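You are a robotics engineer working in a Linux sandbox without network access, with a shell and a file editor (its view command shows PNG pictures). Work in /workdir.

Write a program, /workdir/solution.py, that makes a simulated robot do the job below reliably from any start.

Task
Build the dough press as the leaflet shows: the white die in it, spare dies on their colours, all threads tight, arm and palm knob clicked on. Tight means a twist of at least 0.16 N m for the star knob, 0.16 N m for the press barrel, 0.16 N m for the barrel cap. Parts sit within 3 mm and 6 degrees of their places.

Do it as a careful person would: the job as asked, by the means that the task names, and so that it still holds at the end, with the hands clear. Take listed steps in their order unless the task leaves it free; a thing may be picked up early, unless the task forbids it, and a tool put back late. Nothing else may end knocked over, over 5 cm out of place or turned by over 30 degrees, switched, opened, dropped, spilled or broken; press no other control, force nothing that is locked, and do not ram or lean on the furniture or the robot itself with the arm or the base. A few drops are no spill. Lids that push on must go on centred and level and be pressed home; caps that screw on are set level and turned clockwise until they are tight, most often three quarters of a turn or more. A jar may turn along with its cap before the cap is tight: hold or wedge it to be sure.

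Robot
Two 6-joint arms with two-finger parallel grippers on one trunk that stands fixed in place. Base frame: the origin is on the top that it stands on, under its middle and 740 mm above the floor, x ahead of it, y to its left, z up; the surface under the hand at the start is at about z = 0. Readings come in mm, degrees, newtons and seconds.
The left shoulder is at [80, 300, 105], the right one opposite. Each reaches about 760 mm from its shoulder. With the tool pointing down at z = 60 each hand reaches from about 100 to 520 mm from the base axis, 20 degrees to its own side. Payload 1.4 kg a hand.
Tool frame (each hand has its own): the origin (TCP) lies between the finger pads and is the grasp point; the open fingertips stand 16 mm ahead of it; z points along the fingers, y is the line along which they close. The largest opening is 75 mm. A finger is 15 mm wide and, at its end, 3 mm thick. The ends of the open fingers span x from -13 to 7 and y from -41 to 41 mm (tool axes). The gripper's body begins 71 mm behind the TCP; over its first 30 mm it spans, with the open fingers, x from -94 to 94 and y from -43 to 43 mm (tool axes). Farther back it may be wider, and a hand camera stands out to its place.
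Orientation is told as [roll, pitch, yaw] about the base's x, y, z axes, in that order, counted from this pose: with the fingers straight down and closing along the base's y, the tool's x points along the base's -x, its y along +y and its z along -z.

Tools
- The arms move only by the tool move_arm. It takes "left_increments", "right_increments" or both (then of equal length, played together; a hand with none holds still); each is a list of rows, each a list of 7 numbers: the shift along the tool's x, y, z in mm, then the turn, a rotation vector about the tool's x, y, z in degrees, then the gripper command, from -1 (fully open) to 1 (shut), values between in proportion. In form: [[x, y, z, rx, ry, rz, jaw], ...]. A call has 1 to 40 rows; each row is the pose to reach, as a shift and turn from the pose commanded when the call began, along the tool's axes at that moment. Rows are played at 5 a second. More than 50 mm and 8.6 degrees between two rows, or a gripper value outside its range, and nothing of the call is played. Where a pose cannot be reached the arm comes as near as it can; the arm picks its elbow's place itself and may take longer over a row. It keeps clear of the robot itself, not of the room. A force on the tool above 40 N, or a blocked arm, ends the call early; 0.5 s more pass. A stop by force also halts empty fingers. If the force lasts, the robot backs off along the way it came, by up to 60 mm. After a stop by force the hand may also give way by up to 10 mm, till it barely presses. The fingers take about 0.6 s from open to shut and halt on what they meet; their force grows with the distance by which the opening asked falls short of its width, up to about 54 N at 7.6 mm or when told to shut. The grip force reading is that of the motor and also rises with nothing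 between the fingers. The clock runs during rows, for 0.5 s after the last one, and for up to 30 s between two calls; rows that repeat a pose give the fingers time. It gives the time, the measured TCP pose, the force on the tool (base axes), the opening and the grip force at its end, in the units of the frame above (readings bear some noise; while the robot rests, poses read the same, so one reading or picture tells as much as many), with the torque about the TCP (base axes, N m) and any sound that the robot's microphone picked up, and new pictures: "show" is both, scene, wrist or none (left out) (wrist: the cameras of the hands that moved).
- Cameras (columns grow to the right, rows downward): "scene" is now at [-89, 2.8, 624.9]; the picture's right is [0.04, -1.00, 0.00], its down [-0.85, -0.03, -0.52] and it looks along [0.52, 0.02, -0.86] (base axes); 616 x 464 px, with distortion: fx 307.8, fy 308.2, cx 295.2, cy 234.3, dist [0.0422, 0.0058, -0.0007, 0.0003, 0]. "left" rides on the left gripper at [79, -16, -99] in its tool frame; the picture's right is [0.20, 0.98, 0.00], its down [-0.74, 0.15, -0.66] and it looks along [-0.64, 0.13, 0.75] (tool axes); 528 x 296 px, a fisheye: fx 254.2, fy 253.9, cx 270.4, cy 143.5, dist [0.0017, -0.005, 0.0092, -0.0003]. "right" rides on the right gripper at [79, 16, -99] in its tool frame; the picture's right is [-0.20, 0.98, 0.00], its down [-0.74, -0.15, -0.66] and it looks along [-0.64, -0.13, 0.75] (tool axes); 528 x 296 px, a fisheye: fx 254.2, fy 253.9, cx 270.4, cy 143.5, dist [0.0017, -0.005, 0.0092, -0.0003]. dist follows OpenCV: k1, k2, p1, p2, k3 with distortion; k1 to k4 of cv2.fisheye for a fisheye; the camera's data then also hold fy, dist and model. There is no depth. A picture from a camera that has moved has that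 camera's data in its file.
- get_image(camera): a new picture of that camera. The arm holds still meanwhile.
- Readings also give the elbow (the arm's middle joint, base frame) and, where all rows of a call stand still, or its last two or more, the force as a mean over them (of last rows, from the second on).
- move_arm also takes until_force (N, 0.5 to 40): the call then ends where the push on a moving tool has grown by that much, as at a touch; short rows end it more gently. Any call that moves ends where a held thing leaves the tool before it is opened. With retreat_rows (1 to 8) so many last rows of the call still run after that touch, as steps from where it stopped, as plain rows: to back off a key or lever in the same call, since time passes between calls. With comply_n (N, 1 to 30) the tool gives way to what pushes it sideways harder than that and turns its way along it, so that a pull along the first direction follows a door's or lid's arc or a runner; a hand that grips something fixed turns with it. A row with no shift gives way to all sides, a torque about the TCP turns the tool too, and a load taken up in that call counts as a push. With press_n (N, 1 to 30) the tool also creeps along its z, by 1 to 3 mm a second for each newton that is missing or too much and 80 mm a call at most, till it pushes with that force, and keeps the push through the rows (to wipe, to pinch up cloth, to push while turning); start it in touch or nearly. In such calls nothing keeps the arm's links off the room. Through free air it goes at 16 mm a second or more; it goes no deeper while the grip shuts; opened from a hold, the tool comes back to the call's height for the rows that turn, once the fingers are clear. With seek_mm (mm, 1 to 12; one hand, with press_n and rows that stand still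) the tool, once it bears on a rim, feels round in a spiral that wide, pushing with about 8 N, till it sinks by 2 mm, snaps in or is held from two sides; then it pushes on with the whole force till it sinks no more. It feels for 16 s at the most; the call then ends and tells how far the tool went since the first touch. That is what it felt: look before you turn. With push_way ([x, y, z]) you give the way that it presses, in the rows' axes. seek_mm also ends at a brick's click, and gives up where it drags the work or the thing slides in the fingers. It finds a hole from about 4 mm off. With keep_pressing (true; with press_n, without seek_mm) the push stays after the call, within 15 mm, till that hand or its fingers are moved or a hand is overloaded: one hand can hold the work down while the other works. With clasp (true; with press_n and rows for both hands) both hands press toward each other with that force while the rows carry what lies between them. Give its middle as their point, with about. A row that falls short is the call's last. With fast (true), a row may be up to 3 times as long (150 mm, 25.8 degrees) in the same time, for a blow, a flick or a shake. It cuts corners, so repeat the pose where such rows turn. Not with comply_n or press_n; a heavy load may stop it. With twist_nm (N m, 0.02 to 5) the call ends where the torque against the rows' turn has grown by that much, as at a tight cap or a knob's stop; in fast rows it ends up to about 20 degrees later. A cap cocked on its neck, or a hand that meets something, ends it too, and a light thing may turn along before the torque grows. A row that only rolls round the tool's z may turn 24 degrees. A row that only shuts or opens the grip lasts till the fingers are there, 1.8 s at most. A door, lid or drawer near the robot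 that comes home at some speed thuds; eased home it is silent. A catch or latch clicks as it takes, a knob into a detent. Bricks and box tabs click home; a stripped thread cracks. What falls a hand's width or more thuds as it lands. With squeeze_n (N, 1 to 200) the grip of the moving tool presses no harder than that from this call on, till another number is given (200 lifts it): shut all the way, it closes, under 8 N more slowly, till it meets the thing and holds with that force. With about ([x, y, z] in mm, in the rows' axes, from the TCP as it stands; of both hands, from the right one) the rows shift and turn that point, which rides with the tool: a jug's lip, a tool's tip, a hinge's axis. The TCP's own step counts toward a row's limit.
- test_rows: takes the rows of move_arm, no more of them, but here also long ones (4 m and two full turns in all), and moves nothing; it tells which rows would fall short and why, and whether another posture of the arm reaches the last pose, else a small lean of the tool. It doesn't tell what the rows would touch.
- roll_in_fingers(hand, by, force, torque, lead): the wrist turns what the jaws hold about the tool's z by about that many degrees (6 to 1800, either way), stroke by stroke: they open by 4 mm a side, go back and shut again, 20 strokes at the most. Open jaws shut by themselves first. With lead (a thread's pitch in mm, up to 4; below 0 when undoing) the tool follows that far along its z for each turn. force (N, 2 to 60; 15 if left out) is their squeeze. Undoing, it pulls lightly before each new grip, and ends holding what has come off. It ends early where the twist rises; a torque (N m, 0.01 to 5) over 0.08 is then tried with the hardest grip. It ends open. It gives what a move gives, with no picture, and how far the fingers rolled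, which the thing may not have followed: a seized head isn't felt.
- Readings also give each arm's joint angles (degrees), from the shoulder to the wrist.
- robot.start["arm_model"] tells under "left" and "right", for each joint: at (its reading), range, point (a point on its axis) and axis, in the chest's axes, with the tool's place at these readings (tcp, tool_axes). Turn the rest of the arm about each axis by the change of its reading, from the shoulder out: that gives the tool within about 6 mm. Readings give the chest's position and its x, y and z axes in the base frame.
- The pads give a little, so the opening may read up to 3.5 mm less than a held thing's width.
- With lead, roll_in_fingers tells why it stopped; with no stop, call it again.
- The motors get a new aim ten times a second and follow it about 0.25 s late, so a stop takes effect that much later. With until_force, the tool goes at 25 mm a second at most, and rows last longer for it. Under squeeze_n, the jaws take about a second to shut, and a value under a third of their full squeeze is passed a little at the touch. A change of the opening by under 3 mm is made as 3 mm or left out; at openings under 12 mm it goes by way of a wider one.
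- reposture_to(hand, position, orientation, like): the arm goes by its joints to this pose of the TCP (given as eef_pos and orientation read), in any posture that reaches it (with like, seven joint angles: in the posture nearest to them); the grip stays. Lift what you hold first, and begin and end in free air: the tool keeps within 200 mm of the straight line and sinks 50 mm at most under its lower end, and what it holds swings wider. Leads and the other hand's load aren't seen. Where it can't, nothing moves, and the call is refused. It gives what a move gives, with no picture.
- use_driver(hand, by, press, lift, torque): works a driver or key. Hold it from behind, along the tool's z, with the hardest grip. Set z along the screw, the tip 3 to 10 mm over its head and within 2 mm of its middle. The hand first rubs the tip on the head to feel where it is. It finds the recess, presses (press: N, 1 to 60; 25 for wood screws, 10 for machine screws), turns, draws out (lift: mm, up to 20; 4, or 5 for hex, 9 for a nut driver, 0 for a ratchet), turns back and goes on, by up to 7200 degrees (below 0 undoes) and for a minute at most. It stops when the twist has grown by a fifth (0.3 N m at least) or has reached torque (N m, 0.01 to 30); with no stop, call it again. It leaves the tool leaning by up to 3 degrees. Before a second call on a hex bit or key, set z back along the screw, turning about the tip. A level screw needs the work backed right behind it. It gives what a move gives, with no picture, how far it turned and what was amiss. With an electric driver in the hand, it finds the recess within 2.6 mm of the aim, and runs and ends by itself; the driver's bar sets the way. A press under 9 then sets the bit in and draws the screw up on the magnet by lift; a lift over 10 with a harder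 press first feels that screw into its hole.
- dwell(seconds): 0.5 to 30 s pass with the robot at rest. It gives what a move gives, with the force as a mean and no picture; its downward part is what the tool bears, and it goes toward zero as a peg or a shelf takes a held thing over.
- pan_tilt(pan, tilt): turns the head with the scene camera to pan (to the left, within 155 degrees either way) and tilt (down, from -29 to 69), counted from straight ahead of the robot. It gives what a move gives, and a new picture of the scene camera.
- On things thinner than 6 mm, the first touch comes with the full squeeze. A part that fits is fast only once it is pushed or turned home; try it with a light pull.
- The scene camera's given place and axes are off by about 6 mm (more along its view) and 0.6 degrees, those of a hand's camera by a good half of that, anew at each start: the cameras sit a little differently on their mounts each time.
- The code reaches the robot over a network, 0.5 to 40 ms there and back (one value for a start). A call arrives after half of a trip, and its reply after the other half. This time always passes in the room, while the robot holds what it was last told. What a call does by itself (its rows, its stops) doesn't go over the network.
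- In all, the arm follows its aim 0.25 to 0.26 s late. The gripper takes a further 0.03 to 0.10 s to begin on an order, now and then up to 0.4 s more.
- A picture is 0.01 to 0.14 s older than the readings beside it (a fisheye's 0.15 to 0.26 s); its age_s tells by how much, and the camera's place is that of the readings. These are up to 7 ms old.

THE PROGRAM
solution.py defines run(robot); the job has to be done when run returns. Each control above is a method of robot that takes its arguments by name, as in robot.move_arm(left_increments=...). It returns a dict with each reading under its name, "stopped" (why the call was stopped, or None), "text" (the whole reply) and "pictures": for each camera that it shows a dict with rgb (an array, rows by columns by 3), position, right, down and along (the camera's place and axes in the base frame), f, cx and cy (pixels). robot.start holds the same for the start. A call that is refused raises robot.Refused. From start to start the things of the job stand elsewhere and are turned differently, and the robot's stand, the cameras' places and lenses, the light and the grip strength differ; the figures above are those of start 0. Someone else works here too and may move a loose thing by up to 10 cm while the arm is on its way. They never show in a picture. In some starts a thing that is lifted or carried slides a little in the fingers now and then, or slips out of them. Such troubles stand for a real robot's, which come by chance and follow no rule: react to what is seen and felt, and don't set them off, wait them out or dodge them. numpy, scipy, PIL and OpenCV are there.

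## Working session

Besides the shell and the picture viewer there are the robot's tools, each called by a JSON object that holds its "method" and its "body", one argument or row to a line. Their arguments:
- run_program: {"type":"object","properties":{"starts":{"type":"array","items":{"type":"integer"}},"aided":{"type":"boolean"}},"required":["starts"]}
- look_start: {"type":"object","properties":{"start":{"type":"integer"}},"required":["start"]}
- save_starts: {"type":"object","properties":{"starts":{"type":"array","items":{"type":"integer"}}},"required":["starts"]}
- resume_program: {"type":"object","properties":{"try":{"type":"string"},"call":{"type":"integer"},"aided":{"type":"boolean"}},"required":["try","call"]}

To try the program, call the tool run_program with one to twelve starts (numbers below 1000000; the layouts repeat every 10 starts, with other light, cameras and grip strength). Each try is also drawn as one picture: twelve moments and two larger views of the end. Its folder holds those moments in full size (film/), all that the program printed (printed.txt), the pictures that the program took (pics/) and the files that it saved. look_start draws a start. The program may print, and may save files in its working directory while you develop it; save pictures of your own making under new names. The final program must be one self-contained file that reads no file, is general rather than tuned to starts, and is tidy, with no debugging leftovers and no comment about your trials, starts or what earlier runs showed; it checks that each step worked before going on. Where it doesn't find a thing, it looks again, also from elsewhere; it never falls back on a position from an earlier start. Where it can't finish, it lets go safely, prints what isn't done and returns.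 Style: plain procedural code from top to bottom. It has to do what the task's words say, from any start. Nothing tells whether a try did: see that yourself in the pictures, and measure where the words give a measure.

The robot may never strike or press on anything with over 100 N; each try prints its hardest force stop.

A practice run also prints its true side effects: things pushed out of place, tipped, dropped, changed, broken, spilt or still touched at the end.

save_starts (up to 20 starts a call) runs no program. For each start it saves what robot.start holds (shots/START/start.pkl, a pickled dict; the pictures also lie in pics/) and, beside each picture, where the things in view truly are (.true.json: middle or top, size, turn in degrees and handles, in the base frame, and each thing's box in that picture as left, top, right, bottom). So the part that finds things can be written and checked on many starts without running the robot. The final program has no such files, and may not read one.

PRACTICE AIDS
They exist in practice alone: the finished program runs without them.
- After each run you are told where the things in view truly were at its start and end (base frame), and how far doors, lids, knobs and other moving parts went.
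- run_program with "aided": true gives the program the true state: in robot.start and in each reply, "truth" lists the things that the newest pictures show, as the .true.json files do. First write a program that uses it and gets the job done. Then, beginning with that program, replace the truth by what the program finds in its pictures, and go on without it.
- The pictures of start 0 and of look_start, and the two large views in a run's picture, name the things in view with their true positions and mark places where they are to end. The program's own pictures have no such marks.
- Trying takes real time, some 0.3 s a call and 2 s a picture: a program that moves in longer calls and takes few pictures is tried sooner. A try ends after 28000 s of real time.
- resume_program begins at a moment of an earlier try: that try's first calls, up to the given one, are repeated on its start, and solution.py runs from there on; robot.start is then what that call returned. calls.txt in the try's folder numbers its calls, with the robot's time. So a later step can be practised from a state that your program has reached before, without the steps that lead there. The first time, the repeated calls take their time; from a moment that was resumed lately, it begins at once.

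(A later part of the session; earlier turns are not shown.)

```bash
cd /workdir; cat src/47_find.py src/40_belief.py
```

```text
# ---------------------------------------------------------------- finding things
# A tint is log(red / green), log(blue / green) and log(brightness), less those of the table's wood.

def dots(r, z, x=0.0, y=0.0, count=8):
    a = np.arange(count) * 2 * np.pi / count
    return np.c_[x + r * np.cos(a), y + r * np.sin(a), np.full(count, z)]


TINTS = {'red': ((0.68, 0.18, -0.38), (0.14, 0.13, 0.4)), 'yellow': ((0.07, -0.83, -0.35), (0.1, 0.26, 0.5)),
         'green': ((-0.76, -0.19, -0.45), (0.15, 0.12, 0.4)), 'blue': ((-0.58, 0.78, -0.38), (0.14, 0.13, 0.4)),
         'white': ((-0.17, 0.28, 0.28), (0.06, 0.08, 0.3)), 'orange': ((0.44, -0.44, -0.35), (0.11, 0.18, 0.4)),
         'steel': ((-0.18, 0.29, -0.25), (0.07, 0.09, 0.4)), 'black': ((-0.16, 0.29, -0.85), (0.08, 0.12, 0.3)),
         'brass': ((0.15, -0.95, -0.55), (0.15, 0.3, 0.7)), 'neck': ((0.02, -0.25, -0.4), (0.1, 0.3, 0.45)),
         'wood': ((0.03, 0.0, -0.15), (0.07, 0.09, 0.4)), 'pale wood': ((-0.03, 0.03, 0.15), (0.05, 0.07, 0.35)),
         'dark wood': ((0.085, 0.02, -0.36), (0.035, 0.07, 0.22)), 'napkin': ((-0.36, 0.06, -0.4), (0.11, 0.11, 0.5))}
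PATCHES = {**{name: {name[:-4]: np.r_[dots(18, 12), dots(8, 12, count=4)]} for name in [*POCKETS, 'white die']},
           'stand': {'white': np.array([(x, y, 16) for x in (-122, -80, -20, 70, 122) for y in (-5, 62)]),
                     **{name[:-4]: dots(8, 12, x, POCKET_ROW, 3) for name, x in POCKETS.items()}},
           'leaflet': {'white': np.array([(134 * f - 96, y, 265 * f) for f in (0.03, 0.3, 0.6, 0.9) for y in (-203, -60, 100, 203)])},
           **dict.fromkeys(['left board', 'right board'], {'dark wood': outline(corners(112, 112), 8, gap=40)[:, :3]}),
           'cleaning pin': {'orange': line((0, 0, 26), (0, 0, 60), gap=5)[:, :3]}, 'drip cup': {'steel': np.r_[dots(16, 33), dots(6, 33, count=3)]},
           'press arm': {'white': np.array([(x, y, 11) for x in (-11, 20, 34, 48) for y in (-5, 5)]), 'neck': dots(24, 19, 90)},
           'star knob': {'black': dots(11, 19)}, 'barrel': {'brass': np.r_[dots(22, 6, count=6), dots(20, 43, count=5), dots(20, 78, count=6)]},
           'plunger': {'white': dots(16, 6), 'steel': line((0, 0, 25), (0, 0, 110), gap=10)[:, :3]},
           'barrel cap': {'brass': np.r_[dots(25, 14), dots(14, 16, count=4)]},
           'palm knob': {'pale wood': np.r_[dots(13, 30), dots(4, 33, count=3)]}}
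RESTS = {'cleaning pin': (0, 90), 'star knob': (0, 90), 'barrel': (0, 93), 'plunger': (0, 100), 'palm knob': (0, 65, 90)}
FIXTURES = ('stand', 'leaflet', 'left board', 'right board')
ON_THE_LEFT = ('left board', *POCKETS, 'white die', 'cleaning pin', 'drip cup')
TABLE = np.array([[-70.0, -540.0], [660.0, 730.0]])
NOWHERE = shift(-5000)


def lost(name):
    return where(name)[0, 3] < -2000


def support(x, y):
    """The height of the surface at a place, and how far the nearest edge of a board or of the stand's plate is."""
    stand, *boards = ((abs(apply(inv(where(name)), np.stack([x, y, 0 * x], -1))[..., :2]) - half).max(-1)
                      for name, half in (('stand', (134, 74)), ('left board', 125), ('right board', 125)))
    return np.where(stand < 0, PLATE_TOP, 8.0 * (np.min(boards, 0) < 0)), abs(np.array([stand, *boards])).min(0)


def ground(picture, but=()):
    """For every third pixel, the point of the table behind it, and whether no arm or known thing but these is in the way."""
    eye = where(picture['camera'])
    if 'rays' not in picture:
        pixels = np.stack(np.meshgrid(*(np.arange(1.0, n, 3) for n in picture['level'].shape[::-1])), -1)
        lens = np.array([[picture['f'], 0, picture['cx']], [0, picture['fy'], picture['cy']], [0, 0, 1]])
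        model = cv2.fisheye if picture['model'] == 'fisheye' else cv2
        rays = model.undistortPoints(pixels.reshape(-1, 1, 2), lens, np.array(picture['dist'], float))[:, 0]
        picture['rays'] = np.c_[rays, np.ones(len(rays))], in_frame(picture, pixels)
    rays, usable = picture['rays']
    points = rays * ((eye[2, 3] - 9) / np.maximum(-rays @ eye[2, :3], 1e-3))[:, None]
    placed = apply(eye, points)
    free = usable.ravel() & (abs(placed[:, :2] - TABLE.mean(0)) < (TABLE[1] - TABLE[0]) / 2 + 300).all(1)
    free[free] = ~shaded(np.zeros(3), points[free], *picture['arms'])
    free[free] = unhidden(points[free], covers(eye, but))
    return placed.reshape(*usable.shape, 3), free.reshape(usable.shape)


def tints_of(picture, but=()):
    """Each pixel's tint, and whether it may show a thing that is not yet known."""
    points, free = ground(picture, but)
    logs = np.log(picture['smooth'] + 6) @ np.array([[1, -1, 0], [0, -1, 1], [1 / 3] * 3], np.float32).T
    bare = free & (abs(points[..., :2] - (300, 50)) < (260, 500)).all(-1)
    if bare.sum() > 1500 and not but:
        on_board = support(*points[bare][:, :2].T)[0][:, None] > 0
        JOB['wood'][picture['camera']] = np.median(logs[1::3, 1::3][bare] - on_board * TINTS['dark wood'][0], 0)
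    free = cv2.resize(free.astype(np.float32), None, fx=3, fy=3)
    return logs - JOB['wood'].get(picture['camera'], (0.26, -0.43, 4.67)), np.pad(free, (0, 2))[:logs.shape[0], :logs.shape[1]]


def likeness(tints, colour):
    """How like a colour each pixel is, and how unlike the table."""
    own, table = (1 / (1 + (((tints - TINTS[c][0]) / TINTS[c][1]) ** 2).sum(-1) ** 2 / 16) for c in (colour, 'wood'))
    return own if 'wood' in colour else own * own / (own + table)


def colour_merit(name, picture, maps, free, poses):
    """How well the thing's colours are seen where these poses put them, and how little of the first is seen around."""
    def share(values, points):
        at = np.round(project(picture, points)).astype(int)
        u, v = np.clip(at[..., 0], 0, free.shape[1] - 1), np.clip(at[..., 1], 0, free.shape[0] - 1)
        weights = free[v, u] * (points[..., 2] > 0)
        return (values[v, u] * weights).sum(-1) / np.maximum(weights.sum(-1), 0.6 * weights.shape[-1])

    T, form, patches = inv(where(picture['camera'])) @ poses, SHAPES[name], PATCHES[name]
    inner = np.mean([share(maps[colour], apply(T, points)) for colour, points in patches.items()], 0)
    if name in FIXTURES:
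        halo = apply(T, (form['edges'][::len(form['edges']) // 20, :3] - form['middle']) * 1.12 + form['middle'])
    else:
        halo = apply(T, next(iter(patches.values())).mean(0)[None]) + dots(min(form['size'], 50) + 8, 0, count=12)
    return inner, share(maps[next(iter(patches))], halo) * (name != 'stand')


def fallen(name):
    """Whether a part has slipped or gone missing; it may then lie on its side, or on the stand's plate."""
    return name in JOB['fallen']


def mark(pose, name):
    """A thing's place and lean, as one point."""
    return np.r_[apply(pose, SHAPES[name]['middle'][None])[0, :2], lean(pose) / 2]


def resting_poses(name, lying):
    """The ways in which a thing may stand, and perhaps lie, its middle over the origin."""
    form, poses = SHAPES[name], []
    for tilt in RESTS.get(name, (0,)) if lying else (0,):
        T = turn('y', tilt) @ shift(*-form['middle'])
        T = shift(z=-apply(T, form['edges'][:, :3])[:, 2].min()) @ T if tilt else shift(*-form['middle'][:2])
        headings = (np.arange(-135, -44, 7.5) if name == 'stand' else np.arange(-16, 17, 8) if name in FIXTURES
                    else np.arange(0, 360, 15) if tilt or name == 'press arm' else [0])
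        poses += list(turn('z', np.array(headings)) @ T)
    return np.array(poses)


def leaning_poses(name, pose):
    """A guessed pose, and those in which the part would lean if an edge is under it."""
    centre, rim = apply(pose, SHAPES[name]['middle'][None])[0], dots(min(SHAPES[name]['size'], 26), 0, count=24)
    downhill = -support(*(centre + rim)[:, :2].T)[0] @ rim
    if name in (*FIXTURES, 'cleaning pin') or lean(pose) or norm(downhill) < 1:
        return [pose]
    axes = shift(*centre) @ turn('z', angle(downhill[1], downhill[0]))
    return axes @ turn('y', np.arange(0, 700 / SHAPES[name]['size'], 14)) @ inv(axes) @ pose


def resting_doubt(name, pose):
    """How far from a guessed pose a thing may lie; at a board's edge it may lean."""
    middle, size = SHAPES[name]['middle'], SHAPES[name]['size']
    centre = apply(pose, middle[None])[0]
    if name in FIXTURES:
        cov = spread((9, 9, 0.3), (0.15, 0.15, 3))
    else:
        leaning = support(*centre[:2])[1] < size
        heading = 18 if name == 'star knob' else 7
        cov = spread((4, 4, 3), (9, 9, heading)) if leaning else spread((4, 4, 0.7), (1.5, 1.5, heading))
    carry = adjoint(inv(pose) @ shift(*centre))
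    return carry @ cov @ carry.T


def come_to_rest(name, pose, eye):
    """Slides a seen pose along the line of sight till the thing rests, flat or leaning on a board's edge; gives its doubt too."""
    form = SHAPES[name]
    centre = apply(pose, form['middle'][None])[0]
    way, tilt = angle(pose[1, 2], pose[0, 2]), lean(pose)
    rest = min(RESTS.get(name, (0,)), key=lambda rest: abs(rest - tilt))
    level = turn('z', way) @ turn('y', rest - tilt) @ turn('z', -way) @ shift(*-centre) @ pose
    ways, tilts = np.meshgrid(np.arange(0, 360, 10), np.arange(0, 33, 1.5))
    tries = turn('z', ways) @ turn('y', tilts) @ turn('z', -ways) @ level
    points = apply(tries, form['edges'][::2, :3]) - (0, 0, form['edges'][:, 2].min())
    for _ in range(3):
        heights = (support(points[..., 0] + centre[0], points[..., 1] + centre[1])[0] - points[..., 2]).max(-1) + 0.01 * tilts
        heights[np.cumsum(heights > heights[0, 0] + 0.3, 0) > 0] = np.inf
        centre = centre + (centre - eye) * (heights.min() - centre[2]) / (centre - eye)[2]
    best = np.unravel_index(heights.argmin(), heights.shape)
    slant = min(7, 250 / form['size']) if support(*centre[:2])[1] < 9 else 3 if tilts[best] else 1
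    carry = adjoint(inv(tries[best]))
    return shift(*centre) @ tries[best], carry @ spread((50, 50, 0.5 + slant / 4), (slant, slant, 18)) @ carry.T


def clearance(points, but=()):
    """How far points are from the robot's feet and the known things that stand on the table or the boards."""
    gaps = distance(TRUNK['solids'], points)
    for name in known_things():
        if name not in (*but, *FLAT):
            gaps = np.minimum(gaps, distance(SHAPES[name]['solids'], apply(inv(where(name)), points)))
    return gaps


def middle_of(name):
    return apply(where(name), SHAPES[name]['middle'][None])[0]


def expected(name):
    """Where a lost thing is looked for first: where it last was, or else on its side of the stand."""
    if name in JOB['last'] or name == 'stand':
        return JOB['last'].get(name, TABLE.mean(0))
    return middle_of('stand')[:2] + ((280, 0) if name == 'leaflet' else (20, 290 if name in ON_THE_LEFT else -290))


def lose(name):
    if not lost(name):
        JOB['last'][name] = middle_of(name)[:2]
    believe(name, NOWHERE, spread(0, 0))


def sightings(name, picture, tints, free):
    """Fits of a lost thing at the places where its colours are, each with its merit."""
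    form, eye, under = SHAPES[name], where(picture['camera']), ['stand'] * fallen(name)
    rests = resting_poses(name, name == 'barrel' or fallen(name))
    maps = {colour: likeness(tints, colour) for colour in PATCHES[name]}
    if name == 'palm knob':
        grey = picture['channels'][..., 0] + 6
        around = cv2.medianBlur(np.minimum(grey, 255).astype(np.uint8), 31 if picture['camera'] == 'scene camera' else 81)
        maps['pale wood'] *= np.clip((grey / around - 1.02) / 0.1, 0, 1)
    low, high = expected(name) + [[-170], [170]] if name in FIXTURES else TABLE
    gap = 10 if name in FIXTURES else 5
    x, y = (a.ravel() for a in np.mgrid[low[0]:high[0]:gap, low[1]:high[1]:gap])
    places = shift(x, y, support(x, y)[0] * (name not in FIXTURES))
    if name not in FIXTURES:
        glow = cv2.dilate(cv2.blur(next(iter(maps.values())) * free, (3, 3)), np.ones((21, 21)))
        patch = apply(rests, next(iter(PATCHES[name].values()))).mean(1)
        at = project(picture, apply(inv(eye), places[:, None, :3, 3] + patch[::2]))
        at = np.clip(at, 0, np.array(free.shape[::-1]) - 1).astype(int)
        places = places[(glow[at[..., 1], at[..., 0]].max(1) > 0.25) & (clearance(places[:, :3, 3] + (0, 0, 4), under) > 8)]
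    if not len(places):
        return []
    merits = np.array([np.subtract(*colour_merit(name, picture, maps, free, places @ rest)) for rest in rests])
    least, found = max(0.12, 0.4 * merits.max()), []
    for _ in range(3 if name in FIXTURES else 10 if fallen(name) else 6):
        if merits.max() < least:
            break
        around = norm((places - places[merits.max(0).argmax()])[:, :2, 3], axis=1) < max(25, 0.45 * form['size'])
        here, merits = merits * around, merits * ~around
        likely = np.flatnonzero(here.max(1) >= here.max() * (0.75 if lean(rests[-1]) else 1))
        for i, guess in [(i, guess) for k, i in zip(likely, here[likely].argmax(1)) for guess in leaning_poses(name, places[i] @ rests[k])]:
            believe(name, guess, resting_doubt(name, guess))
            seen = match(name, picture, 0)
            if seen:
                inner, outer = colour_merit(name, picture, maps, free, eye @ seen['pose'])
                whole = unhidden(apply(seen['pose'], edge_points(form, seen['pose'])), [(form, seen['pose'], -0.15)]) @ form['edges'][:, 7]
                place = places[i, :3, 3] + (0, 0, 4)
                merit = (seen['match'] * np.sqrt(max(inner - 0.7 * outer, 0)) * (seen['amount'] / whole) ** 0.3
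                         / (1 + (norm(place[:2] - expected(name)) / 520) ** 4) * (0.8 if place[2] > PLATE_TOP else 1)
                         * 0.7 ** sum(norm(mark(guess, name) - other) < 20 for other in JOB['not at'].get(name, [])))
                found.append({**seen, 'name': name, 'guess': guess, 'place': place, 'merit': merit, 'under': under})
    believe(name, NOWHERE, spread(0, 0))
    return found


def scan(picture, names):
    """Looks for those of the things that are lost all over a picture; the best sightings take their places first."""
    names = [name for name in names if lost(name)]
    tinted = {down: tints_of(picture, ['stand'] * down) for down in set(map(fallen, names))}
    found = [seen for name in names for seen in sightings(name, picture, *tinted[fallen(name)])]
    for seen in sorted((seen for seen in found if seen['merit'] > 0.44), key=lambda seen: -seen['merit']):
        name, eye = seen['name'], where(picture['camera'])
        gaps = clearance(np.r_[[seen['place']], apply(eye @ seen['pose'], SHAPES[name]['edges'][::4, :3])], seen['under'])
        if lost(name) and (name in FIXTURES or gaps[0] > 12 and gaps.min() > -7):
            if name in FIXTURES or name == 'cleaning pin' and not lean(seen['guess']):
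                believe(name, seen['guess'], resting_doubt(name, seen['guess']) + spread((50, 50, 0), (0, 0, 10)))
            else:
                believe(name, *come_to_rest(name, eye @ seen['pose'], eye[:3, 3]))
                doubt(name, spread(1, 8) * (norm(seen['pose'][:3, 3]) < 350))
            learn_fit(name, picture['camera'], seen, 1 if name in FIXTURES else 2)
    if lost('holder') and not lost('cleaning pin'):
        believe('holder', shift(*middle_of('cleaning pin')[:2]), spread(0, 0))


def chart(picture):
    """Notes where the table ends at the walls, and what the checked napkin covers."""
    tints, unknown = tints_of(picture)
    points, free = ground(picture)
    wood = np.maximum(likeness(tints, 'wood'), likeness(tints, 'dark wood'))[1::3, 1::3]
    for k, middle in enumerate((-280, 340)):
        strip = free & (abs(points[..., 1 - k] - middle) < 110) & (points[..., k] > 420)
        order = np.argsort(points[strip][:, k])
        if len(order) > 40:
            JOB['walls'][k] = points[strip][order[np.cumsum(wood[strip][order] - 0.5).argmax()], k]
    x, y = np.mgrid[TABLE[0, 0]:JOB['walls'][0]:5, TABLE[0, 1]:JOB['walls'][1]:5]
    at = project(picture, apply(inv(where(picture['camera'])), np.stack([x, y, 0 * x + 6], -1)))
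    cloth = cv2.remap(cv2.blur(likeness(tints, 'napkin') * unknown, (3, 3)), at.astype(np.float32), None, cv2.INTER_LINEAR) > 0.5
    cloth = cv2.morphologyEx(cloth.astype(np.uint8), cv2.MORPH_OPEN, np.ones((3, 3)))
    cloth = cv2.morphologyEx(cloth, cv2.MORPH_CLOSE, cv2.getStructuringElement(cv2.MORPH_ELLIPSE, (11, 11)))
    labels = cv2.connectedComponents(cloth)[1]
    areas = np.bincount(labels.ravel(), cloth.ravel())
    if areas.max() > 100:
        JOB['napkin'] = np.stack([x, y], -1)[labels == areas.argmax()]


def napkin_share(name, picture):
    """How much of a part's top has the napkin's colour."""
    points = apply(relative(name, picture['camera'])[0], np.vstack([dots(r, 2 * SHAPES[name]['middle'][2], count=r) for r in (6, 12, 18)]))
    cloth = likeness(tints_of(picture)[0], 'napkin').astype(np.float32)
    return (cv2.remap(cloth, project(picture, points)[None].astype(np.float32), None, cv2.INTER_LINEAR) > 0.6).mean()


def napkin_gap(points):
    return cKDTree(JOB['napkin']).query(points[..., :2])[0]


# ---------------------------------------------------------------- what is known
# One Kalman filter holds the arms' errors and the poses of cameras and things. Each pose is given in the frame of
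# what the thing is on (None: the table), and has six rows of the covariance.

BENDS = np.array([0, 0, 0, 0, 0, 0, 0, 0.8, 0.8, 3, 4, 0, -0.22, -0.04, -0.03, -0.04, -0.14, -0.12])
BEND_DOUBT = np.array([0.9, 0.6, 0.6, 3.8, 2, 3.3, 0, 1, 1, 2, 2, 0, 0.05, 0.03, 0.03, 0.04, 0.04, 0.04])
WOBBLE = spread(0.5, 0.18)
MOUNT = spread((2.5, 2.5, 4.5), 0.35)
NUDGED = spread((3, 3, 0.2), (0.2, 0.2, 3))
SLID = spread(3, 4)


def new_rows(cov):
    """Adds rows to the filter and returns their slice."""
    n = len(JOB['cov'])
    JOB['cov'] = np.pad(JOB['cov'], (0, len(cov)))
    JOB['cov'][n:, n:] = cov
    return slice(n, n + len(cov))


def believe(name, pose, cov, on=None):
    """Sets where a thing is, and forgets what was known of it."""
    rows = JOB['things'][name]['rows'] if name in JOB['things'] else new_rows(cov)
    JOB['cov'][rows] = JOB['cov'][:, rows] = 0
    JOB['cov'][rows, rows] = cov
    JOB['things'][name] = {'pose': pose, 'on': on, 'rows': rows}


def doubt(name, cov):
    rows = JOB['things'][name]['rows']
    JOB['cov'][rows, rows] += cov


def read_pose(hand):
    reading = JOB['reading']
    roll, pitch, yaw = reading[hand + '_orientation']
    return shift(*reading[hand + '_eef_pos']) @ turn('z', yaw) @ turn('y', pitch) @ turn('x', roll) @ DOWN


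def given_pose(picture):
    T = shift(*picture['position'])
    left, _, right = np.linalg.svd(np.array([picture['right'], picture['down'], picture['along']]).T)
    T[:3, :3] = left @ right
    return T


def bend_terms(hand, q, strain):
    """What a joint's true angle differs from its motor's by: an offset, sag under the hand's weight, and play."""
    return np.c_[np.eye(6), np.diag(joint_twists(hand, q)[1]), np.diag(np.tanh(np.broadcast_to(strain, 6) / 0.4))]


def posture(hand):
    """The true joint angles. The readings' origin is off too, which is told as a shift of the arm's foot."""
    arm, foot = JOB[hand], where(hand + ' foot')
    bends = bend_terms(hand, arm['motors'], arm['command'] - arm['motors']) @ arm['bends'] - 0.08 * arm['push']
    return inverse(hand, inv(foot) @ forward(hand, inverse(hand, foot @ forward(hand, arm['motors'])) + bends))


def locate(name):
    """A thing's pose, and the twist by which each row of the filter moves it."""
    if name is None:
        return np.eye(4), np.zeros((6, len(JOB['cov'])))
    thing = JOB['things'][name]
    T, slopes = locate(thing['on'])
    if name in SIDE:
        arm, q = JOB[name], posture(name)
        slopes[:, arm['rows']] = adjoint(T) @ joint_twists(name, q)[0] @ bend_terms(name, q, arm['command'] - arm['motors'])
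        T = T @ forward(name, q)
    T = T @ thing['pose']
    slopes[:, thing['rows']] += adjoint(T)
    return T, slopes


def where(name):
    if name is None:
        return np.eye(4)
    thing = JOB['things'][name]
    return where(thing['on']) @ (forward(name, posture(name)) @ thing['pose'] if name in SIDE else thing['pose'])


def relative(name, to):
    """A thing's pose in another's frame, the slopes of that pose, and its uncertainty."""
    (T, slopes), (base, base_slopes) = locate(name), locate(to)
    slopes = adjoint(inv(T)) @ (slopes - base_slopes)
    return inv(base) @ T, slopes, slopes @ JOB['cov'] @ slopes.T


def learn(name, to, measured, information, pull=np.zeros(6)):
    """Takes in a measurement of a thing's pose in another's frame."""
    change = np.zeros(len(JOB['cov']))
    for _ in range(2):
        T, slopes, cov = relative(name, to)
        gain = JOB['cov'] @ slopes.T @ inv(np.eye(6) + information @ cov)
        step = gain @ (information @ (untwist(inv(T) @ measured) + slopes @ change) + pull) - change
        change += step
        for thing in JOB['things'].values():
            thing['pose'] = thing['pose'] @ twist(step[thing['rows']])
        for hand in SIDE:
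            JOB[hand]['bends'] = JOB[hand]['bends'] + step[JOB[hand]['rows']]
    cov = JOB['cov'] - gain @ information @ slopes @ JOB['cov']
    JOB['cov'] = (cov + cov.T) / 2


def learn_fit(name, camera, found, coarseness=1.0):
    """Takes in a fit, allowing for what the shapes and pictures are off by."""
    T, middle = found['pose'], form_of(name)['middle']
    far = norm(apply(T, middle[None])) / 150
    carry = adjoint(shift(*middle))
    floor = carry @ spread(0.15 * far * coarseness, 0.15 * coarseness) @ carry.T
    sight = np.r_[unit(middle - inv(T)[:3, 3]), 0, 0, 0]
    soften = inv(np.eye(6) + found['information'] @ (floor + np.outer(sight, sight) * (0.6 * far * coarseness) ** 2))
    learn(name, camera, T, soften @ found['information'], soften @ found['pull'])


def fade_wobble(hand):
    """The part of the tool's error that no term explains holds only near the posture in which it was seen."""
    arm, tool = JOB[hand], JOB['things'][hand]
    keep = 0.97 * np.exp(-norm(arm['motors'] - arm['seen at']) / 30)
    arm['seen at'] = arm['motors']
    tool['pose'] = twist(keep * untwist(tool['pose']))
    JOB['cov'][tool['rows']] *= keep
    JOB['cov'][:, tool['rows']] *= keep
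    doubt(hand, (1 - keep ** 2) * WOBBLE)


def forget_bends(hand, share):
    rows, cov = JOB[hand]['first doubt']
    JOB['cov'][rows, rows] += share ** 2 * cov


def form_of(name):
    return hand_shape(JOB['reading'][name + '_opening']) if name in SIDE else SHAPES[name]


def known_things():
    return [name for name in SHAPES if not lost(name)]


def loose(name):
    return name in STEPS and JOB['things'][name]['on'] is None


def covers(eye, but, margin=-0.3):
    """The shapes that may hide a thing from a camera at this pose; loose parts are grown by the margin."""
    return [(form_of(name), inv(eye) @ where(name), 1.5 if name in SIDE else margin if loose(name) else -0.3)
            for name in known_things() + list(SIDE) if name not in (*but, *FLAT)] + [(TRUNK, inv(eye), 0)]


def start_belief():
    """Sets up the filter. The wrists may be off by degrees, but at the start the tools are within mm of where they read."""
    JOB.update({'cov': np.zeros((0, 0)), 'things': {}, 'wood': {}, 'last': {}, 'not at': {}, 'fallen': set(), 'tries': 0, 'done': [],
                'walls': np.array([620.0, 600.0]), 'napkin': np.array([[-5000.0, 0.0]])})
    for name in SHAPES:
        believe(name, NOWHERE, spread(0, 0))
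    for hand in SIDE:
        motors = inverse(hand, read_pose(hand))
        JOB[hand] = {'motors': motors, 'command': motors, 'seen at': motors, 'bends': BENDS, 'sag': np.zeros(6),
                     'rows': new_rows(np.diag(BEND_DOUBT ** 2)), 'opening': 75.0, 'adrift': True, 'push': np.zeros(6)}
        foot = shift(60, 300 * SIDE[hand])
        believe(hand + ' foot', foot @ turn('y', -0.7) @ inv(foot), adjoint(foot) @ spread(60, (0.4, 0.5, 0)) @ adjoint(foot).T)
        believe(hand, np.eye(4), WOBBLE, hand + ' foot')
        believe(hand + ' camera', inv(read_pose(hand)) @ given_pose(JOB['reading']['pictures'][hand]), MOUNT, hand)
    for hand in SIDE:
        learn(hand, None, read_pose(hand), spread(1 / 2.5, 0))
        rows = slice(JOB[hand]['rows'].start, JOB['things'][hand + ' foot']['rows'].stop)
        JOB[hand]['first doubt'] = rows, JOB['cov'][rows, rows].copy()
    believe('head', np.eye(4), spread(0, 0))
    believe('scene camera', np.eye(4), spread((5, 5, 9), 0.6), 'head')
```

```bash
cd /workdir; cat dev/hooks.py dev/build.py dev/lib.py dev/r8.py dev/ev4.py; cat dev/v.py dev/vz.py
```

```text
# ================= DEV ONLY
import pickle, time, traceback, os
np.set_printoptions(precision=1,suppress=True,linewidth=220)
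DEV={'n':0,'log':open('log.txt','w'),'pics':[],'t0':time.time(),'truth':{},'k':0}
TRUE={'dough press stand':'stand','dough press leaflet':'leaflet','die board':'left board','press parts board':'right board','steel drip cup':'drip cup','press plunger':'plunger','press barrel':'barrel',**{c+' press die':c+' die' for c in('red','yellow','green','blue','white')}}
def log(*a):
    print('[%d %.0fs]'%(DEV['n'],JOB['reading']['time']),*a,file=DEV['log']);DEV['log'].flush()
def say(*a): log(*a);print('[%d]'%DEV['n'],*a)
def true_pose(n,t):
    R=turn('z',t['yaw']+(90 if n=='leaflet' else 0));c=t['centre']
    if n in('stand','leaflet','left board','right board'): return shift(c[0],c[1],0)@R
    return shift(*c)@R@shift(-53.5*(n=='press arm'),0,-t['size'][2]/2)
def brief(T): return '(%.1f %.1f %.1f | %.1f %.1f yaw %.1f)'%(*T[:3,3],np.degrees(T[0,2]),np.degrees(T[1,2]),angle(T[1,0],T[0,0]))
_act=act
def act(control,**k):
    DEV['n']+=1
    r=_act(control,**k)
    for t in r.get('truth') or []: DEV['truth'][TRUE.get(t['name'],t['name'])]=dict(t,n=DEV['n'])
    extra=[l for l in r['text'].split('\n') if not l.startswith(('time:','left_','right_','chest','head pan','left joints','right joints')) and l.strip()]
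    if control=='test_rows': log('  test',r['text'][:200].replace('\n',' / '))
    elif control!='get_image':
        h=k.get('hand') or ('left' if 'left_increments' in k else 'right')
        o={a:(np.round(b,2).tolist() if a in('push_way','about') else b) for a,b in k.items() if 'increments' not in a and a not in('hand','position','orientation')}
        log('  ',control[:4],h[0],len(k.get(h+'_increments',[])),o or '',where(h)[:3,3],'e',JOB[h]['motors'].round(0),'F',r[h+'_wrist_force'],r[h+'_wrist_torque'],'op',r[h+'_opening'],' / '.join(extra)[:400])
    return r
_take_in=take_in
def take_in(camera,picture):
    p=_take_in(camera,picture);p['fits']=[];p['n']=DEV['n'];flush_pics();DEV['pics'].append(p)
    pickle.dump(({k:v for k,v in JOB.items() if k!='robot' and k!='reading'},{k:v for k,v in JOB['reading'].items() if k!='pictures'},{k:p[k] for k in p if k not in('smooth','channels','level','ridges','fits','maps')},DEV['truth']),open('v%03d.pkl'%DEV['n'],'wb'))
    return p
def flush_pics():
    for p in DEV['pics']:
        im=cv2.resize(np.ascontiguousarray(p['rgb'][...,::-1]),None,fx=2,fy=2,interpolation=cv2.INTER_CUBIC)
        for f in p['fits']:
            for u,g in zip(f['pixels'],f['hits']):
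                x,y=np.round((u+.5)*2-.5).astype(int)
                if 0<=x<im.shape[1]-1 and 0<=y<im.shape[0]-1: im[y:y+2,x:x+2]=(0,255,0) if g>.4 else (255,0,255)
        cv2.imwrite('v%03d.jpg'%p['n'],im[::-1,::-1] if p['model']=='fisheye' else im)
    DEV['pics']=[]
_match=match
def match(name,picture,*a,**k):
    f=_match(name,picture,*a,**k);DEV['last']=f
    if f: picture.setdefault('fits',[]).append(f)
    return f
_spot=spot
def spot(name,picture,*a,**k):
    before=relative(name,picture['camera'])[0];r=_spot(name,picture,*a,**k);f=DEV['last']
    d=untwist(inv(before)@relative(name,picture['camera'])[0]);t=DEV['truth'].get(name);e=''
    if t and t['n']==picture.get('n'):
        c=apply(where(name),np.array([[53.5*(name=='press arm'),0,t['size'][2]/2]]))[0];e='err %s tilt %.0f/%s'%(c-t['centre'],lean(where(name)),t.get('tilt',0))
    log('spot',name,picture['camera'][:5],r,'m %.2f n %d s %.1f'%(f['match'],f['amount'],f['strain']) if f else '','d',d,e)
    return r
def snapshot(tag):
    pickle.dump({k:v for k,v in JOB.items() if k!='robot' and k!='reading'},open('snap%03d.pkl'%DEV['n'],'wb'));log('SNAP',tag)
def guarded(f):
    def run(robot):
        try: f(robot)
        except Exception: say(traceback.format_exc()[-900:])
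        flush_pics();pickle.dump(DEV.get('steers'),open('steers.pkl','wb'));say('real %.0f s, sim %.0f s, cpu %.0f s'%(time.time()-DEV['t0'],JOB['reading']['time'],time.process_time()))
    return run
_glide=glide
def glide(hand,T,*a,**k):
    r=_glide(hand,T,*a,**k);l=load_of(hand)
    if l and norm(offset(l[0])[:2])<12:
        S=seat_of(l[0]);w=inv(S)@T@l[1]
        log('      want',w[:3,3],'got',offset(l[0]),'tilt',np.degrees((inv(S)@where(l[0]))[:2,2]),'f',np.array(k.get('force',0)),'lead',JOB[hand]['command']-JOB[hand]['motors'])
    return r
def seen(name): 
    t=DEV['truth'].get(name,{});return '%s c=%s yaw %s tilt %s (call %s)'%(name,t.get('centre'),t.get('yaw'),t.get('tilt'),t.get('n'))
_swing=swing
def swing(name,h,grip,hs,*c,**k):
    A=seat_of(name);r=_swing(name,h,grip,hs,*c,**k);a,b=hs
    w=inv(A@turn('z',b))@where(h)@inv(grip)
    if b<a: log('      swing %.0f short %.1f'%(b-a,angle(w[1,0],w[0,0])),w[:3,3],'h %.1f'%c[0][1],'tq',r[h+'_wrist_torque'],'grip',r[h+'_grip_force'],'STOP' if r['stopped'] else '')
    return r
_study=study
def study(name,*cameras):
    r=_study(name,*cameras);T=inv(seat_of(name))@where(name);c=relative(name,STEPS[name][0])[2]
    log('  == STUDY',name,offset(name),'tilt',np.degrees(T[:2,2]),'sd',np.sqrt(np.diag(c))[:3].round(2).tolist(),seen(name));return r
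_agreement=agreement
def agreement(name,picture):
    r=_agreement(name,picture);log('   agree %.2f'%r);return r
_steer=steer
def steer(hand,way,rest=2,force=(0,0,0),**k):
    a=JOB[hand];m0=a['motors'].copy();sag=a['sag'].copy();r=_steer(hand,way,rest,force,**k);l=load_of(hand)
    DEV.setdefault('steers',[]).append(dict(n=DEV['n'],hand=hand,way=np.array(way),m0=m0,m=a['motors'],c=a['command'],push=a['push'],sag=sag,rest=rest,force=np.array(force),load=l,u=lead_for(hand,posture(hand),(0,0,1))-lead_for(hand,posture(hand),0),q=posture(hand)))
    return r
def traced(name,show=lambda r:''):
    f=globals()[name]
    def g(*a,**k):
        w=[x if isinstance(x,(str,float,int)) else '.' for x in a];log('>>',name,*w)
        if name=='fit_part': snapshot(a[0])
        r=f(*a,**k);log('<<',name,*w,show(r));return r
    globals()[name]=g
for _n in ('survey','calibrate','fold_napkin','fit_part','withdraw','put_aside','set_down','take_hold_again','surround','check_seat','feel_in','let_go'): traced(_n)
traced('look_closely',str);traced('meets_body',str);traced('grasp',str);traced('line_up',str);traced('watch',str)
traced('plan',lambda r:(r[0],round(angle(np.hypot(r[1]['pose'][0,2],r[1]['pose'][1,2]),-r[1]['pose'][2,2])),r[1]['width'],None if r[2] is None else brief(r[2])))
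_scan=scan
def scan(picture,names):
    was=[n for n in names if lost(n)];_scan(picture,names);picture['fits']=[f for f in picture.get('fits',[]) if f['match']>.5]
    def err(n):
        t=DEV['truth'].get(n);return (apply(where(n),np.array([[53.5*(n=='press arm'),0,t['size'][2]/2]]))[0]-t['centre'])[:2].round().tolist() if t else middle_of(n)
    if was: log('SCAN',picture['camera'],{n:None if lost(n) else err(n) for n in was})
def attempt(action,*a):
    try: action(*a)
    except (RuntimeError,ValueError,JOB['robot'].Refused) as e:
        say('TROUBLE',a,str(e)[:300]);DEV['troubles']=DEV.get('troubles',0)+1
        if DEV['troubles']>DEV.get('most',99): raise Exception('too many troubles')
        return False
    return True
"""build.py final | build.py exp.py [snapshot.pkl]"""
import glob,sys,base64,zlib,pickle
s=''.join(open(f).read() for f in sorted(glob.glob('/workdir/src/*.py'))).rstrip()+'\n'
if sys.argv[1]!='final':
    s+=open('/workdir/dev/hooks.py').read()
    if len(sys.argv)>2:
        b=base64.b64encode(zlib.compress(open(sys.argv[2],'rb').read())).decode()
        s+=f"import base64,zlib\ndef restore(robot):\n    JOB.update(pickle.loads(zlib.decompress(base64.b64decode('{b}'))),robot=robot,reading=robot.start);DEV['n']={int(sys.argv[2][-7:-4])}\n"
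    s+=open(sys.argv[1]).read()
open('/workdir/solution.py','w').write(s);compile(s,'solution.py','exec');print(len(s.split('\n')),'lines')
import glob,pickle,sys,time,json,os
for _f in sorted(glob.glob('/workdir/src/*.py')): exec(compile(open(_f).read(),_f,'exec'))
from mont import mont
np.set_printoptions(precision=2,suppress=True,linewidth=200)
TRUE={'dough press stand':'stand','dough press leaflet':'leaflet','die board':'left board','press parts board':'right board','steel drip cup':'drip cup','press plunger':'plunger','press barrel':'barrel',**{c+' press die':c+' die' for c in('red','yellow','green','blue','white')}}
def truths(r): return {TRUE.get(t['name'],t['name']):t for t in r.get('truth',[])}
def true_pose(n,t):
    R=turn('z',t['yaw']+(90 if n=='leaflet' else 0));c=t['centre']
    if n in('stand','leaflet','left board','right board'): return shift(c[0],c[1],0)@R
    return shift(*c)@R@shift(-53.5*(n=='press arm'),0,-t['size'][2]/2)
def load(run):
    L=pickle.load(open(glob.glob(f'/workdir/runs/{run}*/log.pkl')[0],'rb'));out=[];last=None
    for k,l in enumerate(L):
        r=l[2]
        if 'left_eef_pos' in r:last=r
        for c,p in r.get('pictures',{}).items(): out.append(dict(p,cam=c,r=last,k=k+1,truth=truths(r)))
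    return out
def draw(pic,fits,k=2,flip=True):
    im=cv2.resize(np.ascontiguousarray(pic['rgb'][...,::-1]),None,fx=k,fy=k,interpolation=cv2.INTER_CUBIC)
    for f in filter(None,fits):
        for u,g in zip(f['pixels'],f['hits']):
            x,y=np.round((u+.5)*k-.5).astype(int)
            if x>=0 and y>=0: im[max(y-(k>2),0):y+1,max(x-(k>2),0):x+1]=(0,255,0) if g>.4 else (255,0,255)
    return im[::-1,::-1].copy() if pic['model']=='fisheye' and flip else im
def crop(pic,f,out=200,k=4,pad=8):
    im=draw(pic,[f],k,False);u=(f['pixels']+.5)*k;c=(u.max(0)+u.min(0))/2;w=int((u.max(0)-u.min(0)).max()+2*pad*k)
    im=cv2.resize(cv2.getRectSubPix(im,(w,w),tuple(map(float,c))),(out,out),interpolation=cv2.INTER_AREA)
    return im[::-1,::-1].copy() if pic['model']=='fisheye' else im
SURVEY=['006_start20']+[f'007_start2{k}' for k in range(1,6)]+[f'008_start2{k}' for k in range(6,10)]
def layout_truth(i):
    T={}
    for p in load(SURVEY[i]):
        for n,t in p['truth'].items(): T[n]=t
    return T
# the oldest survey pictures were taken in postures outside the IK's branch
_posture,_arm_shade=posture,arm_shade
def odd(h): return abs(inverse(h,forward(h,JOB[h]['motors']))-JOB[h]['motors']).max()>1
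def posture(h): return JOB[h]['motors'] if odd(h) else _posture(h)
def arm_shade(h,count):
    global inverse
    if not odd(h): return _arm_shade(h,count)
    keep,q=inverse,JOB[h]['motors'];inverse=lambda *a:q
    try: c,r=arm_balls(h,q,0)
    finally: inverse=keep
    return c[:count],r[:count]
from lib import *
def loadv(s,n):
    J,r,p,T=pickle.load(open(sorted(glob.glob(f'/workdir/runs/*_start{s}'))[-1]+f'/v{n:03d}.pkl','rb'))
    JOB.clear();JOB.update({'fallen':set(),**J});JOB['reading']=r;JOB['tries']=0
    return {**prepare(p),'camera':p['camera'],'arms':p['arms']},T
def views(s,name,lo,hi,hand=True):
    out=[]
    for f in sorted(glob.glob(sorted(glob.glob(f'/workdir/runs/*_start{s}'))[-1]+'/v*.pkl')):
        n=int(f[-7:-4])
        if lo<=n<=hi:
            J,r,p,T=pickle.load(open(f,'rb'))
            if name in T and T[name]['n']==n and (p['camera']!='scene camera')==hand: out.append(n)
    return out
if __name__=='__main__':
    ims=[]
    for s,name,lo,hi in ((238,'star knob',55,186),(237,'plunger',120,146),(230,'star knob',95,106),(230,'star knob',344,350),(238,'palm knob',268,280),(238,'plunger',198,220)):
        for n in views(s,name,lo,hi)[:7]:
            pic,T=loadv(s,n);t=T[name];c=apply(inv(where(pic['camera'])),np.array([t['centre']],float));u=project(pic,c)[0]
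            w=int(min(250,2.9*SHAPES[name]['size']*254/norm(c)))
            im=cv2.resize(cv2.getRectSubPix(np.ascontiguousarray(pic['rgb'][...,::-1]),(w,w),tuple(map(float,u))),(200,200),interpolation=cv2.INTER_CUBIC)[::-1,::-1].copy()
            im=(255*(im/255.)**.7).astype(np.uint8);cv2.putText(im,'%d:%d t%d'%(s,n,t.get('tilt',0)),(3,15),0,.5,(0,0,255));ims.append(im)
    while len(ims)%8: ims.append(ims[0]*0)
    cv2.imwrite('/tmp/a.png',np.vstack([np.hstack(ims[k:k+8]) for k in range(0,len(ims),8)]))
from ev2 import *
def one(k):
    o=DS[k];name=o['name'];pics=[{**prepare(q),'camera':q['camera'],'arms':q['arms']} for q in o['pics']];res=[]
    setup(o);h=holder_of(name)
    if h and not pics[0]['camera'].startswith(h): pics=pics[::-1]
    rnd=np.random.default_rng(k)
    for pert in ([0,1+(k%4==0)] if h and k%2==0 else [0]):
        v=np.zeros(6)
        if pert:
            a=rnd.uniform(0,6.3);m=rnd.uniform(2,7)*pert;v=np.array([m*np.cos(a),0,m*np.sin(a),0,rnd.normal(0,4*pert),0])
        setup(o);th=JOB['things'][name];th['pose']=shift(z=8)@twist(v)@shift(z=-8)@th['pose']
        t=time.time();seen=follow(name,pics);res.append((pert,name,o['d'],o['n'],seen,error(o),time.time()-t))
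    return res
if __name__=='__main__':
    with Pool(2) as P: R=sum(P.map(one,range(len(DS)),8),[])
    for pert in (0,1,2):
        r=[x for x in R if x[0]==pert];e=np.array([max(norm(x[5][:2]),abs(x[5][2])) for x in r])
        print(pert,len(e),'mean %.2f >2 %d >3 %d >5 %d unseen %d time %.2f'%(e.mean(),(e>2).sum(),(e>3).sum(),(e>5).sum(),sum(not x[4] for x in r),np.mean([x[6] for x in r])))
        print('   ',[(x[1],x[2],x[3],x[4],round(b)) for x,b in zip(r,e) if b>3])
import sys,cv2,numpy as np,glob
ims=[]
for a in sys.argv[1:]:
    s,ns=a.split(':')
    for n in ns.split(','):
        im=cv2.imread(sorted(glob.glob(f'/workdir/runs/*_start{s}'))[-1]+f'/v{int(n):03d}.jpg');im=cv2.resize(im,(792,444)) if im.shape[0]<700 else cv2.resize(im[100:790],(792,444))
        cv2.putText(im,f'{s}:{n}',(4,18),0,.6,(0,255,255),2);ims.append(im)
if len(ims)%2: ims.append(ims[0]*0)
cv2.imwrite('/tmp/a.png',np.vstack([np.hstack(ims[k:k+2]) for k in range(0,len(ims),2)]))
"""vz.py name 248:408,409 ... zoomed crops around a part's true place (raw and with fits)"""
from r8 import *
name=sys.argv[1];ims=[]
for a in sys.argv[2:]:
    s,ns=a.split(':')
    for n in map(int,ns.split(',')):
        pic,T=loadv(s,n);t=T[name];c=apply(inv(where(pic['camera'])),np.array([t['centre']],float));u=project(pic,c)[0]
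        w=int(min(250,4.2*SHAPES[name]['size']*pic['f']/norm(c)));Z=390
        im=cv2.resize(cv2.getRectSubPix(np.ascontiguousarray(pic['rgb'][...,::-1]),(w,w),tuple(map(float,u))),(Z,Z),interpolation=cv2.INTER_CUBIC)
        j=cv2.imread(sorted(glob.glob(f'/workdir/runs/*_start{s}'))[-1]+f'/v{n:03d}.jpg');fl=pic['model']=='fisheye'
        j=cv2.resize(cv2.getRectSubPix(j[::-1,::-1].copy() if fl else j,(2*w,2*w),tuple(map(float,2*u+.5))),(Z,Z),interpolation=cv2.INTER_CUBIC)
        o=[x[::-1,::-1].copy() if fl else x for x in (im,j)];cv2.putText(o[0],'%s:%d'%(s,n),(3,15),0,.55,(0,0,255),2);ims+=o
while len(ims)%4: ims.append(ims[0]*0)
cv2.imwrite('/tmp/a.png',np.vstack([np.hstack(ims[k:k+4]) for k in range(0,len(ims),4)]))
```

```bash
cd /workdir/runs/027_start255; grep -n -v "agree\|spot " log.txt | awk -F'[][ ]' '$2>=462 && $2<=535' | cut -c1-420 | head -90
```

```text
1395:[462 872s]   test right hand would fall short: row 23, 24, 25, 26, 27 (row 23: the arm would meet the robot's body; short by 37.0 mm and 0.0 degrees; no clear posture reaches the last pose from here; it does with the t
1396:[462 872s] << meets_body right barrel . True
1397:[462 872s] >> meets_body left barrel .
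1398:[463 872s]   test left hand would fall short: row 25, 26 (row 25: the arm would meet the robot's body; short by 5.0 mm and 0.0 degrees; another posture of the arm reaches the last pose)
1399:[463 872s] << meets_body left barrel . True
1400:[463 872s] >> meets_body left barrel .
1401:[464 872s]   test left hand would fall short: row 23, 25, 26 (row 23: the arm would meet the robot's body; short by 13.0 mm and 0.0 degrees; another posture of the arm reaches the last pose)
1402:[464 872s] << meets_body left barrel . True
1403:[464 872s] >> meets_body right barrel .
1404:[465 872s]   test right hand would fall short: row 23, 24, 25, 26 (row 23: the arm would meet the robot's body; short by 29.0 mm and 0.0 degrees; another posture of the arm reaches the last pose)
1405:[465 872s] << meets_body right barrel . True
1406:[465 872s] >> meets_body right barrel .
1407:[466 872s]   test right hand would fall short: row 23, 24, 25, 26 (row 23: the arm would meet the robot's body; short by 28.0 mm and 0.0 degrees; another posture of the arm reaches the last pose)
1408:[466 872s] << meets_body right barrel . True
1409:[466 872s] >> meets_body left barrel .
1410:[467 872s]   test left hand would fall short: row 21, 22, 23, 25, 26 (row 21: the arm would meet the other arm; short by 4.0 mm and 1.0 degrees; another posture of the arm reaches the last pose)
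1411:[467 872s] << meets_body left barrel . False
1412:[467 872s] << plan barrel ('left', 75, 53, None)
1413:[467 872s] >> grasp barrel left .
1414:[468 886s]    move r 15 {'fast': True} [ 366.4 -293.9  509.7] e [  1. -36.  94.  13.  88.  -3.] F [0.9, 1.3, -3.3] [0.03, 0.12, 0.08] op 75.0 
1415:[469 890s]    move l 19 {'fast': True} [  56.6 -142.7   80.1] e [75. 37. 72. 72. 66. 87.] F [-2.8, 8.8, -1.8] [-0.04, -0.09, -0.07] op 75.0 
1417:[470 890s] SCAN left camera {'barrel': [-6.0, -1.0]}
1418:[470 890s] << grasp barrel left . False
1419:[470 890s] >> look_closely barrel
1420:[471 899s]    move l 16 {'fast': True} [336.5 298.4 517. ] e [ -1. -36.  95.  18.  88.   1.] F [0.9, -1.0, 5.0] [-0.03, 0.13, -0.11] op 75.0 
1421:[471 899s] >> watch right . .
1422:[472 903s]    move r 18 {'fast': True} [   4.  -168.1  116.6] e [ 89. -29. 131.  72.  64.  24.] F [2.3, 0.0, 2.8] [0.06, -0.13, 0.02] op 75.0 
1423:[472 903s] << watch right . . True
1424:[473 903s] SCAN right camera {'barrel': None}
1425:[473 903s] << look_closely barrel False
1426:[473 903s] >> plan barrel
1427:[473 903s] >> meets_body right barrel .
1428:[474 903s]   test right hand would fall short: row 23, 24, 25, 26, 27 (row 23: the arm would meet the robot's body; short by 54.0 mm and 0.0 degrees; no clear posture reaches the last pose from here; it does with the t
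1429:[474 903s] << meets_body right barrel . True
1430:[474 903s] >> meets_body right barrel .
1431:[475 903s]   test right hand would fall short: row 23, 24, 25, 26, 27 (row 23: the arm would meet the robot's body; short by 48.0 mm and 0.0 degrees; no clear posture reaches the last pose from here; it does with the t
1432:[475 903s] << meets_body right barrel . True
1433:[475 903s] >> meets_body left barrel .
1434:[476 903s]   test left hand would fall short: row 22, 23, 24, 25, 26, 27 (row 22: the arm would meet the other arm; short by 45.0 mm and 15.0 degrees; no clear posture reaches the last pose from here; it does with the 
1435:[476 903s] << meets_body left barrel . False
1436:[476 903s] << plan barrel ('left', 50, 53, None)
1437:[476 903s] >> grasp barrel left .
1438:[477 915s]    move r 15 {'fast': True} [ 366.9 -292.1  508.9] e [  1. -36.  94.  14.  88.  -3.] F [-0.5, 1.8, -3.6] [0.05, 0.11, 0.1] op 75.0 
1439:[478 919s]    move l 19 {'fast': True} [  40.9 -142.9   79.9] e [71. 41. 76. 70. 45. 82.] F [-3.6, 7.7, -1.5] [-0.03, -0.15, -0.04] op 75.0 
1441:[480 920s]    move l 3 {'fast': False} [  34.7 -144.1   77.1] e [72. 40. 78. 69. 44. 84.] F [3.7, -4.5, -0.1] [0.06, -0.1, -0.04] op 75.0 
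1442:[481 922s]    move l 9 {'fast': False} [   7. -147.   51.] e [76. 41. 83. 59. 43. 89.] F [0.6, -0.8, 2.2] [0.04, -0.13, -0.05] op 75.0 left hand out of reach, approached as far as the arm can: row 5 (row 5: the arm would meet the robot's body; short by 12.0 mm and 0.0 degrees)
1443:[481 922s] TROUBLE ('barrel',) the left arm stopped: a pose was out of reach
1444:[481 922s] >> withdraw left
1445:[482 923s]    repo l 0  [   9.6 -148.    51.6] e [75. 41. 83. 59. 43. 89.] F [1.4, -1.9, 0.7] [0.02, 0.0, 0.04] op 75.0 
1446:[483 924s]    move l 1 {'fast': False} [  12.3 -148.    51.5] e [75. 41. 83. 59. 43. 89.] F [-2.6, 4.4, -0.4] [0.0, -0.03, -0.01] op 75.0 
1447:[484 924s]    move l 1 {'fast': False, 'squeeze_n': 200} [  11.1 -147.8   51.3] e [75. 41. 83. 59. 43. 89.] F [-2.0, 4.4, -0.5] [0.0, -0.07, 0.03] op 75.0 
1448:[485 926s]    move l 8 {'fast': False} [  45.7 -141.6   79.7] e [71. 41. 77. 71. 44. 83.] F [-3.1, 1.2, -2.8] [-0.04, 0.01, 0.05] op 75.0 
1449:[486 930s]    move l 17 {'fast': True} [332.2 298.6 520.9] e [ -1. -37.  95.  17.  89.   1.] F [-0.8, -2.2, 3.7] [-0.05, 0.13, -0.11] op 75.0 
1450:[486 930s] << withdraw left 
1451:[486 930s] >> withdraw right
1452:[486 930s] << withdraw right 
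1453:[486 930s] >> withdraw left
1454:[486 930s] << withdraw left 
1455:[486 930s] >> withdraw right
1456:[486 930s] << withdraw right 
1457:[486 930s] >> survey
1458:[487 932s]    pan_ r 0 {'pan': 25.0, 'tilt': 58.0} [ 365.6 -290.8  512.7] e [  1. -36.  94.  13.  88.  -4.] F [0.6, 1.3, -2.2] [0.0, 0.11, 0.13] op 75.0 
1460:[488 935s]    pan_ r 0 {'pan': 2.134065270843534, 'tilt': 57.0} [ 365.8 -291.   512.9] e [  1. -35.  94.  13.  88.  -4.] F [-0.2, 1.2, -2.2] [0.01, 0.15, 0.08] op 75.0 
1462:[488 935s] << survey 
1463:[488 935s] >> fit_part barrel
1464:[488 935s] SNAP barrel
1465:[488 935s] >> look_closely barrel
1466:[488 935s] >> watch right . .
1467:[489 940s]    move r 18 {'fast': True} [   5.4 -167.3  118.9] e [ 88. -29. 130.  72.  64.  24.] F [1.7, 0.1, 1.8] [0.07, -0.13, 0.03] op 75.0 
1468:[489 940s] << watch right . . True
1469:[490 940s] SCAN right camera {'barrel': [23.0, 2.0]}
1470:[490 940s] << look_closely barrel False
1471:[490 940s] >> plan barrel
1472:[490 940s] >> meets_body right barrel .
1473:[491 940s]   test right hand would fall short: row 23, 24, 25, 26, 27 (row 23: the arm would meet the robot's body; short by 31.0 mm and 0.0 degrees; no clear posture reaches the last pose from here; it does with the t
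1474:[491 940s] << meets_body right barrel . True
1475:[491 940s] >> meets_body left barrel .
1476:[492 940s]   test left hand would fall short: row 22, 23, 24, 25, 26, 27 (row 22: the arm would meet the other arm; short by 55.0 mm and 13.0 degrees; another posture of the arm reaches the last pose)
1477:[492 940s] << meets_body left barrel . False
1478:[492 940s] << plan barrel ('left', 62, 53, None)
1479:[492 940s] >> grasp barrel left .
1480:[493 951s]    move r 15 {'fast': True} [ 366.9 -288.3  510.5] e [  2. -35.  94.  14.  88.  -3.] F [0.5, 2.0, -3.8] [0.02, 0.13, 0.08] op 75.0 
1481:[494 956s]    move l 19 {'fast': True} [  65.4 -138.2   79.5] e [71. 37. 76. 71. 57. 83.] F [-4.0, 7.9, -1.9] [-0.06, -0.13, -0.09] op 75.0 
1483:[495 956s] SCAN left camera {'barrel': [-5.0, -1.0]}
1484:[495 956s] << grasp barrel left . False
1485:[495 956s] >> look_closely barrel
1486:[496 966s]    move l 16 {'fast': True} [337.3 297.7 518. ] e [ -2. -36.  95.  17.  87.   1.] F [-0.3, -0.5, 3.7] [-0.06, 0.17, -0.08] op 75.0 
1487:[496 966s] >> watch right . .
1488:[497 970s]    move r 18 {'fast': True} [   4.4 -167.5  118.4] e [ 88. -29. 130.  72.  64.  24.] F [2.4, 1.0, 2.4] [0.08, -0.12, 0.01] op 75.0 
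1489:[497 970s] << watch right . . True
```

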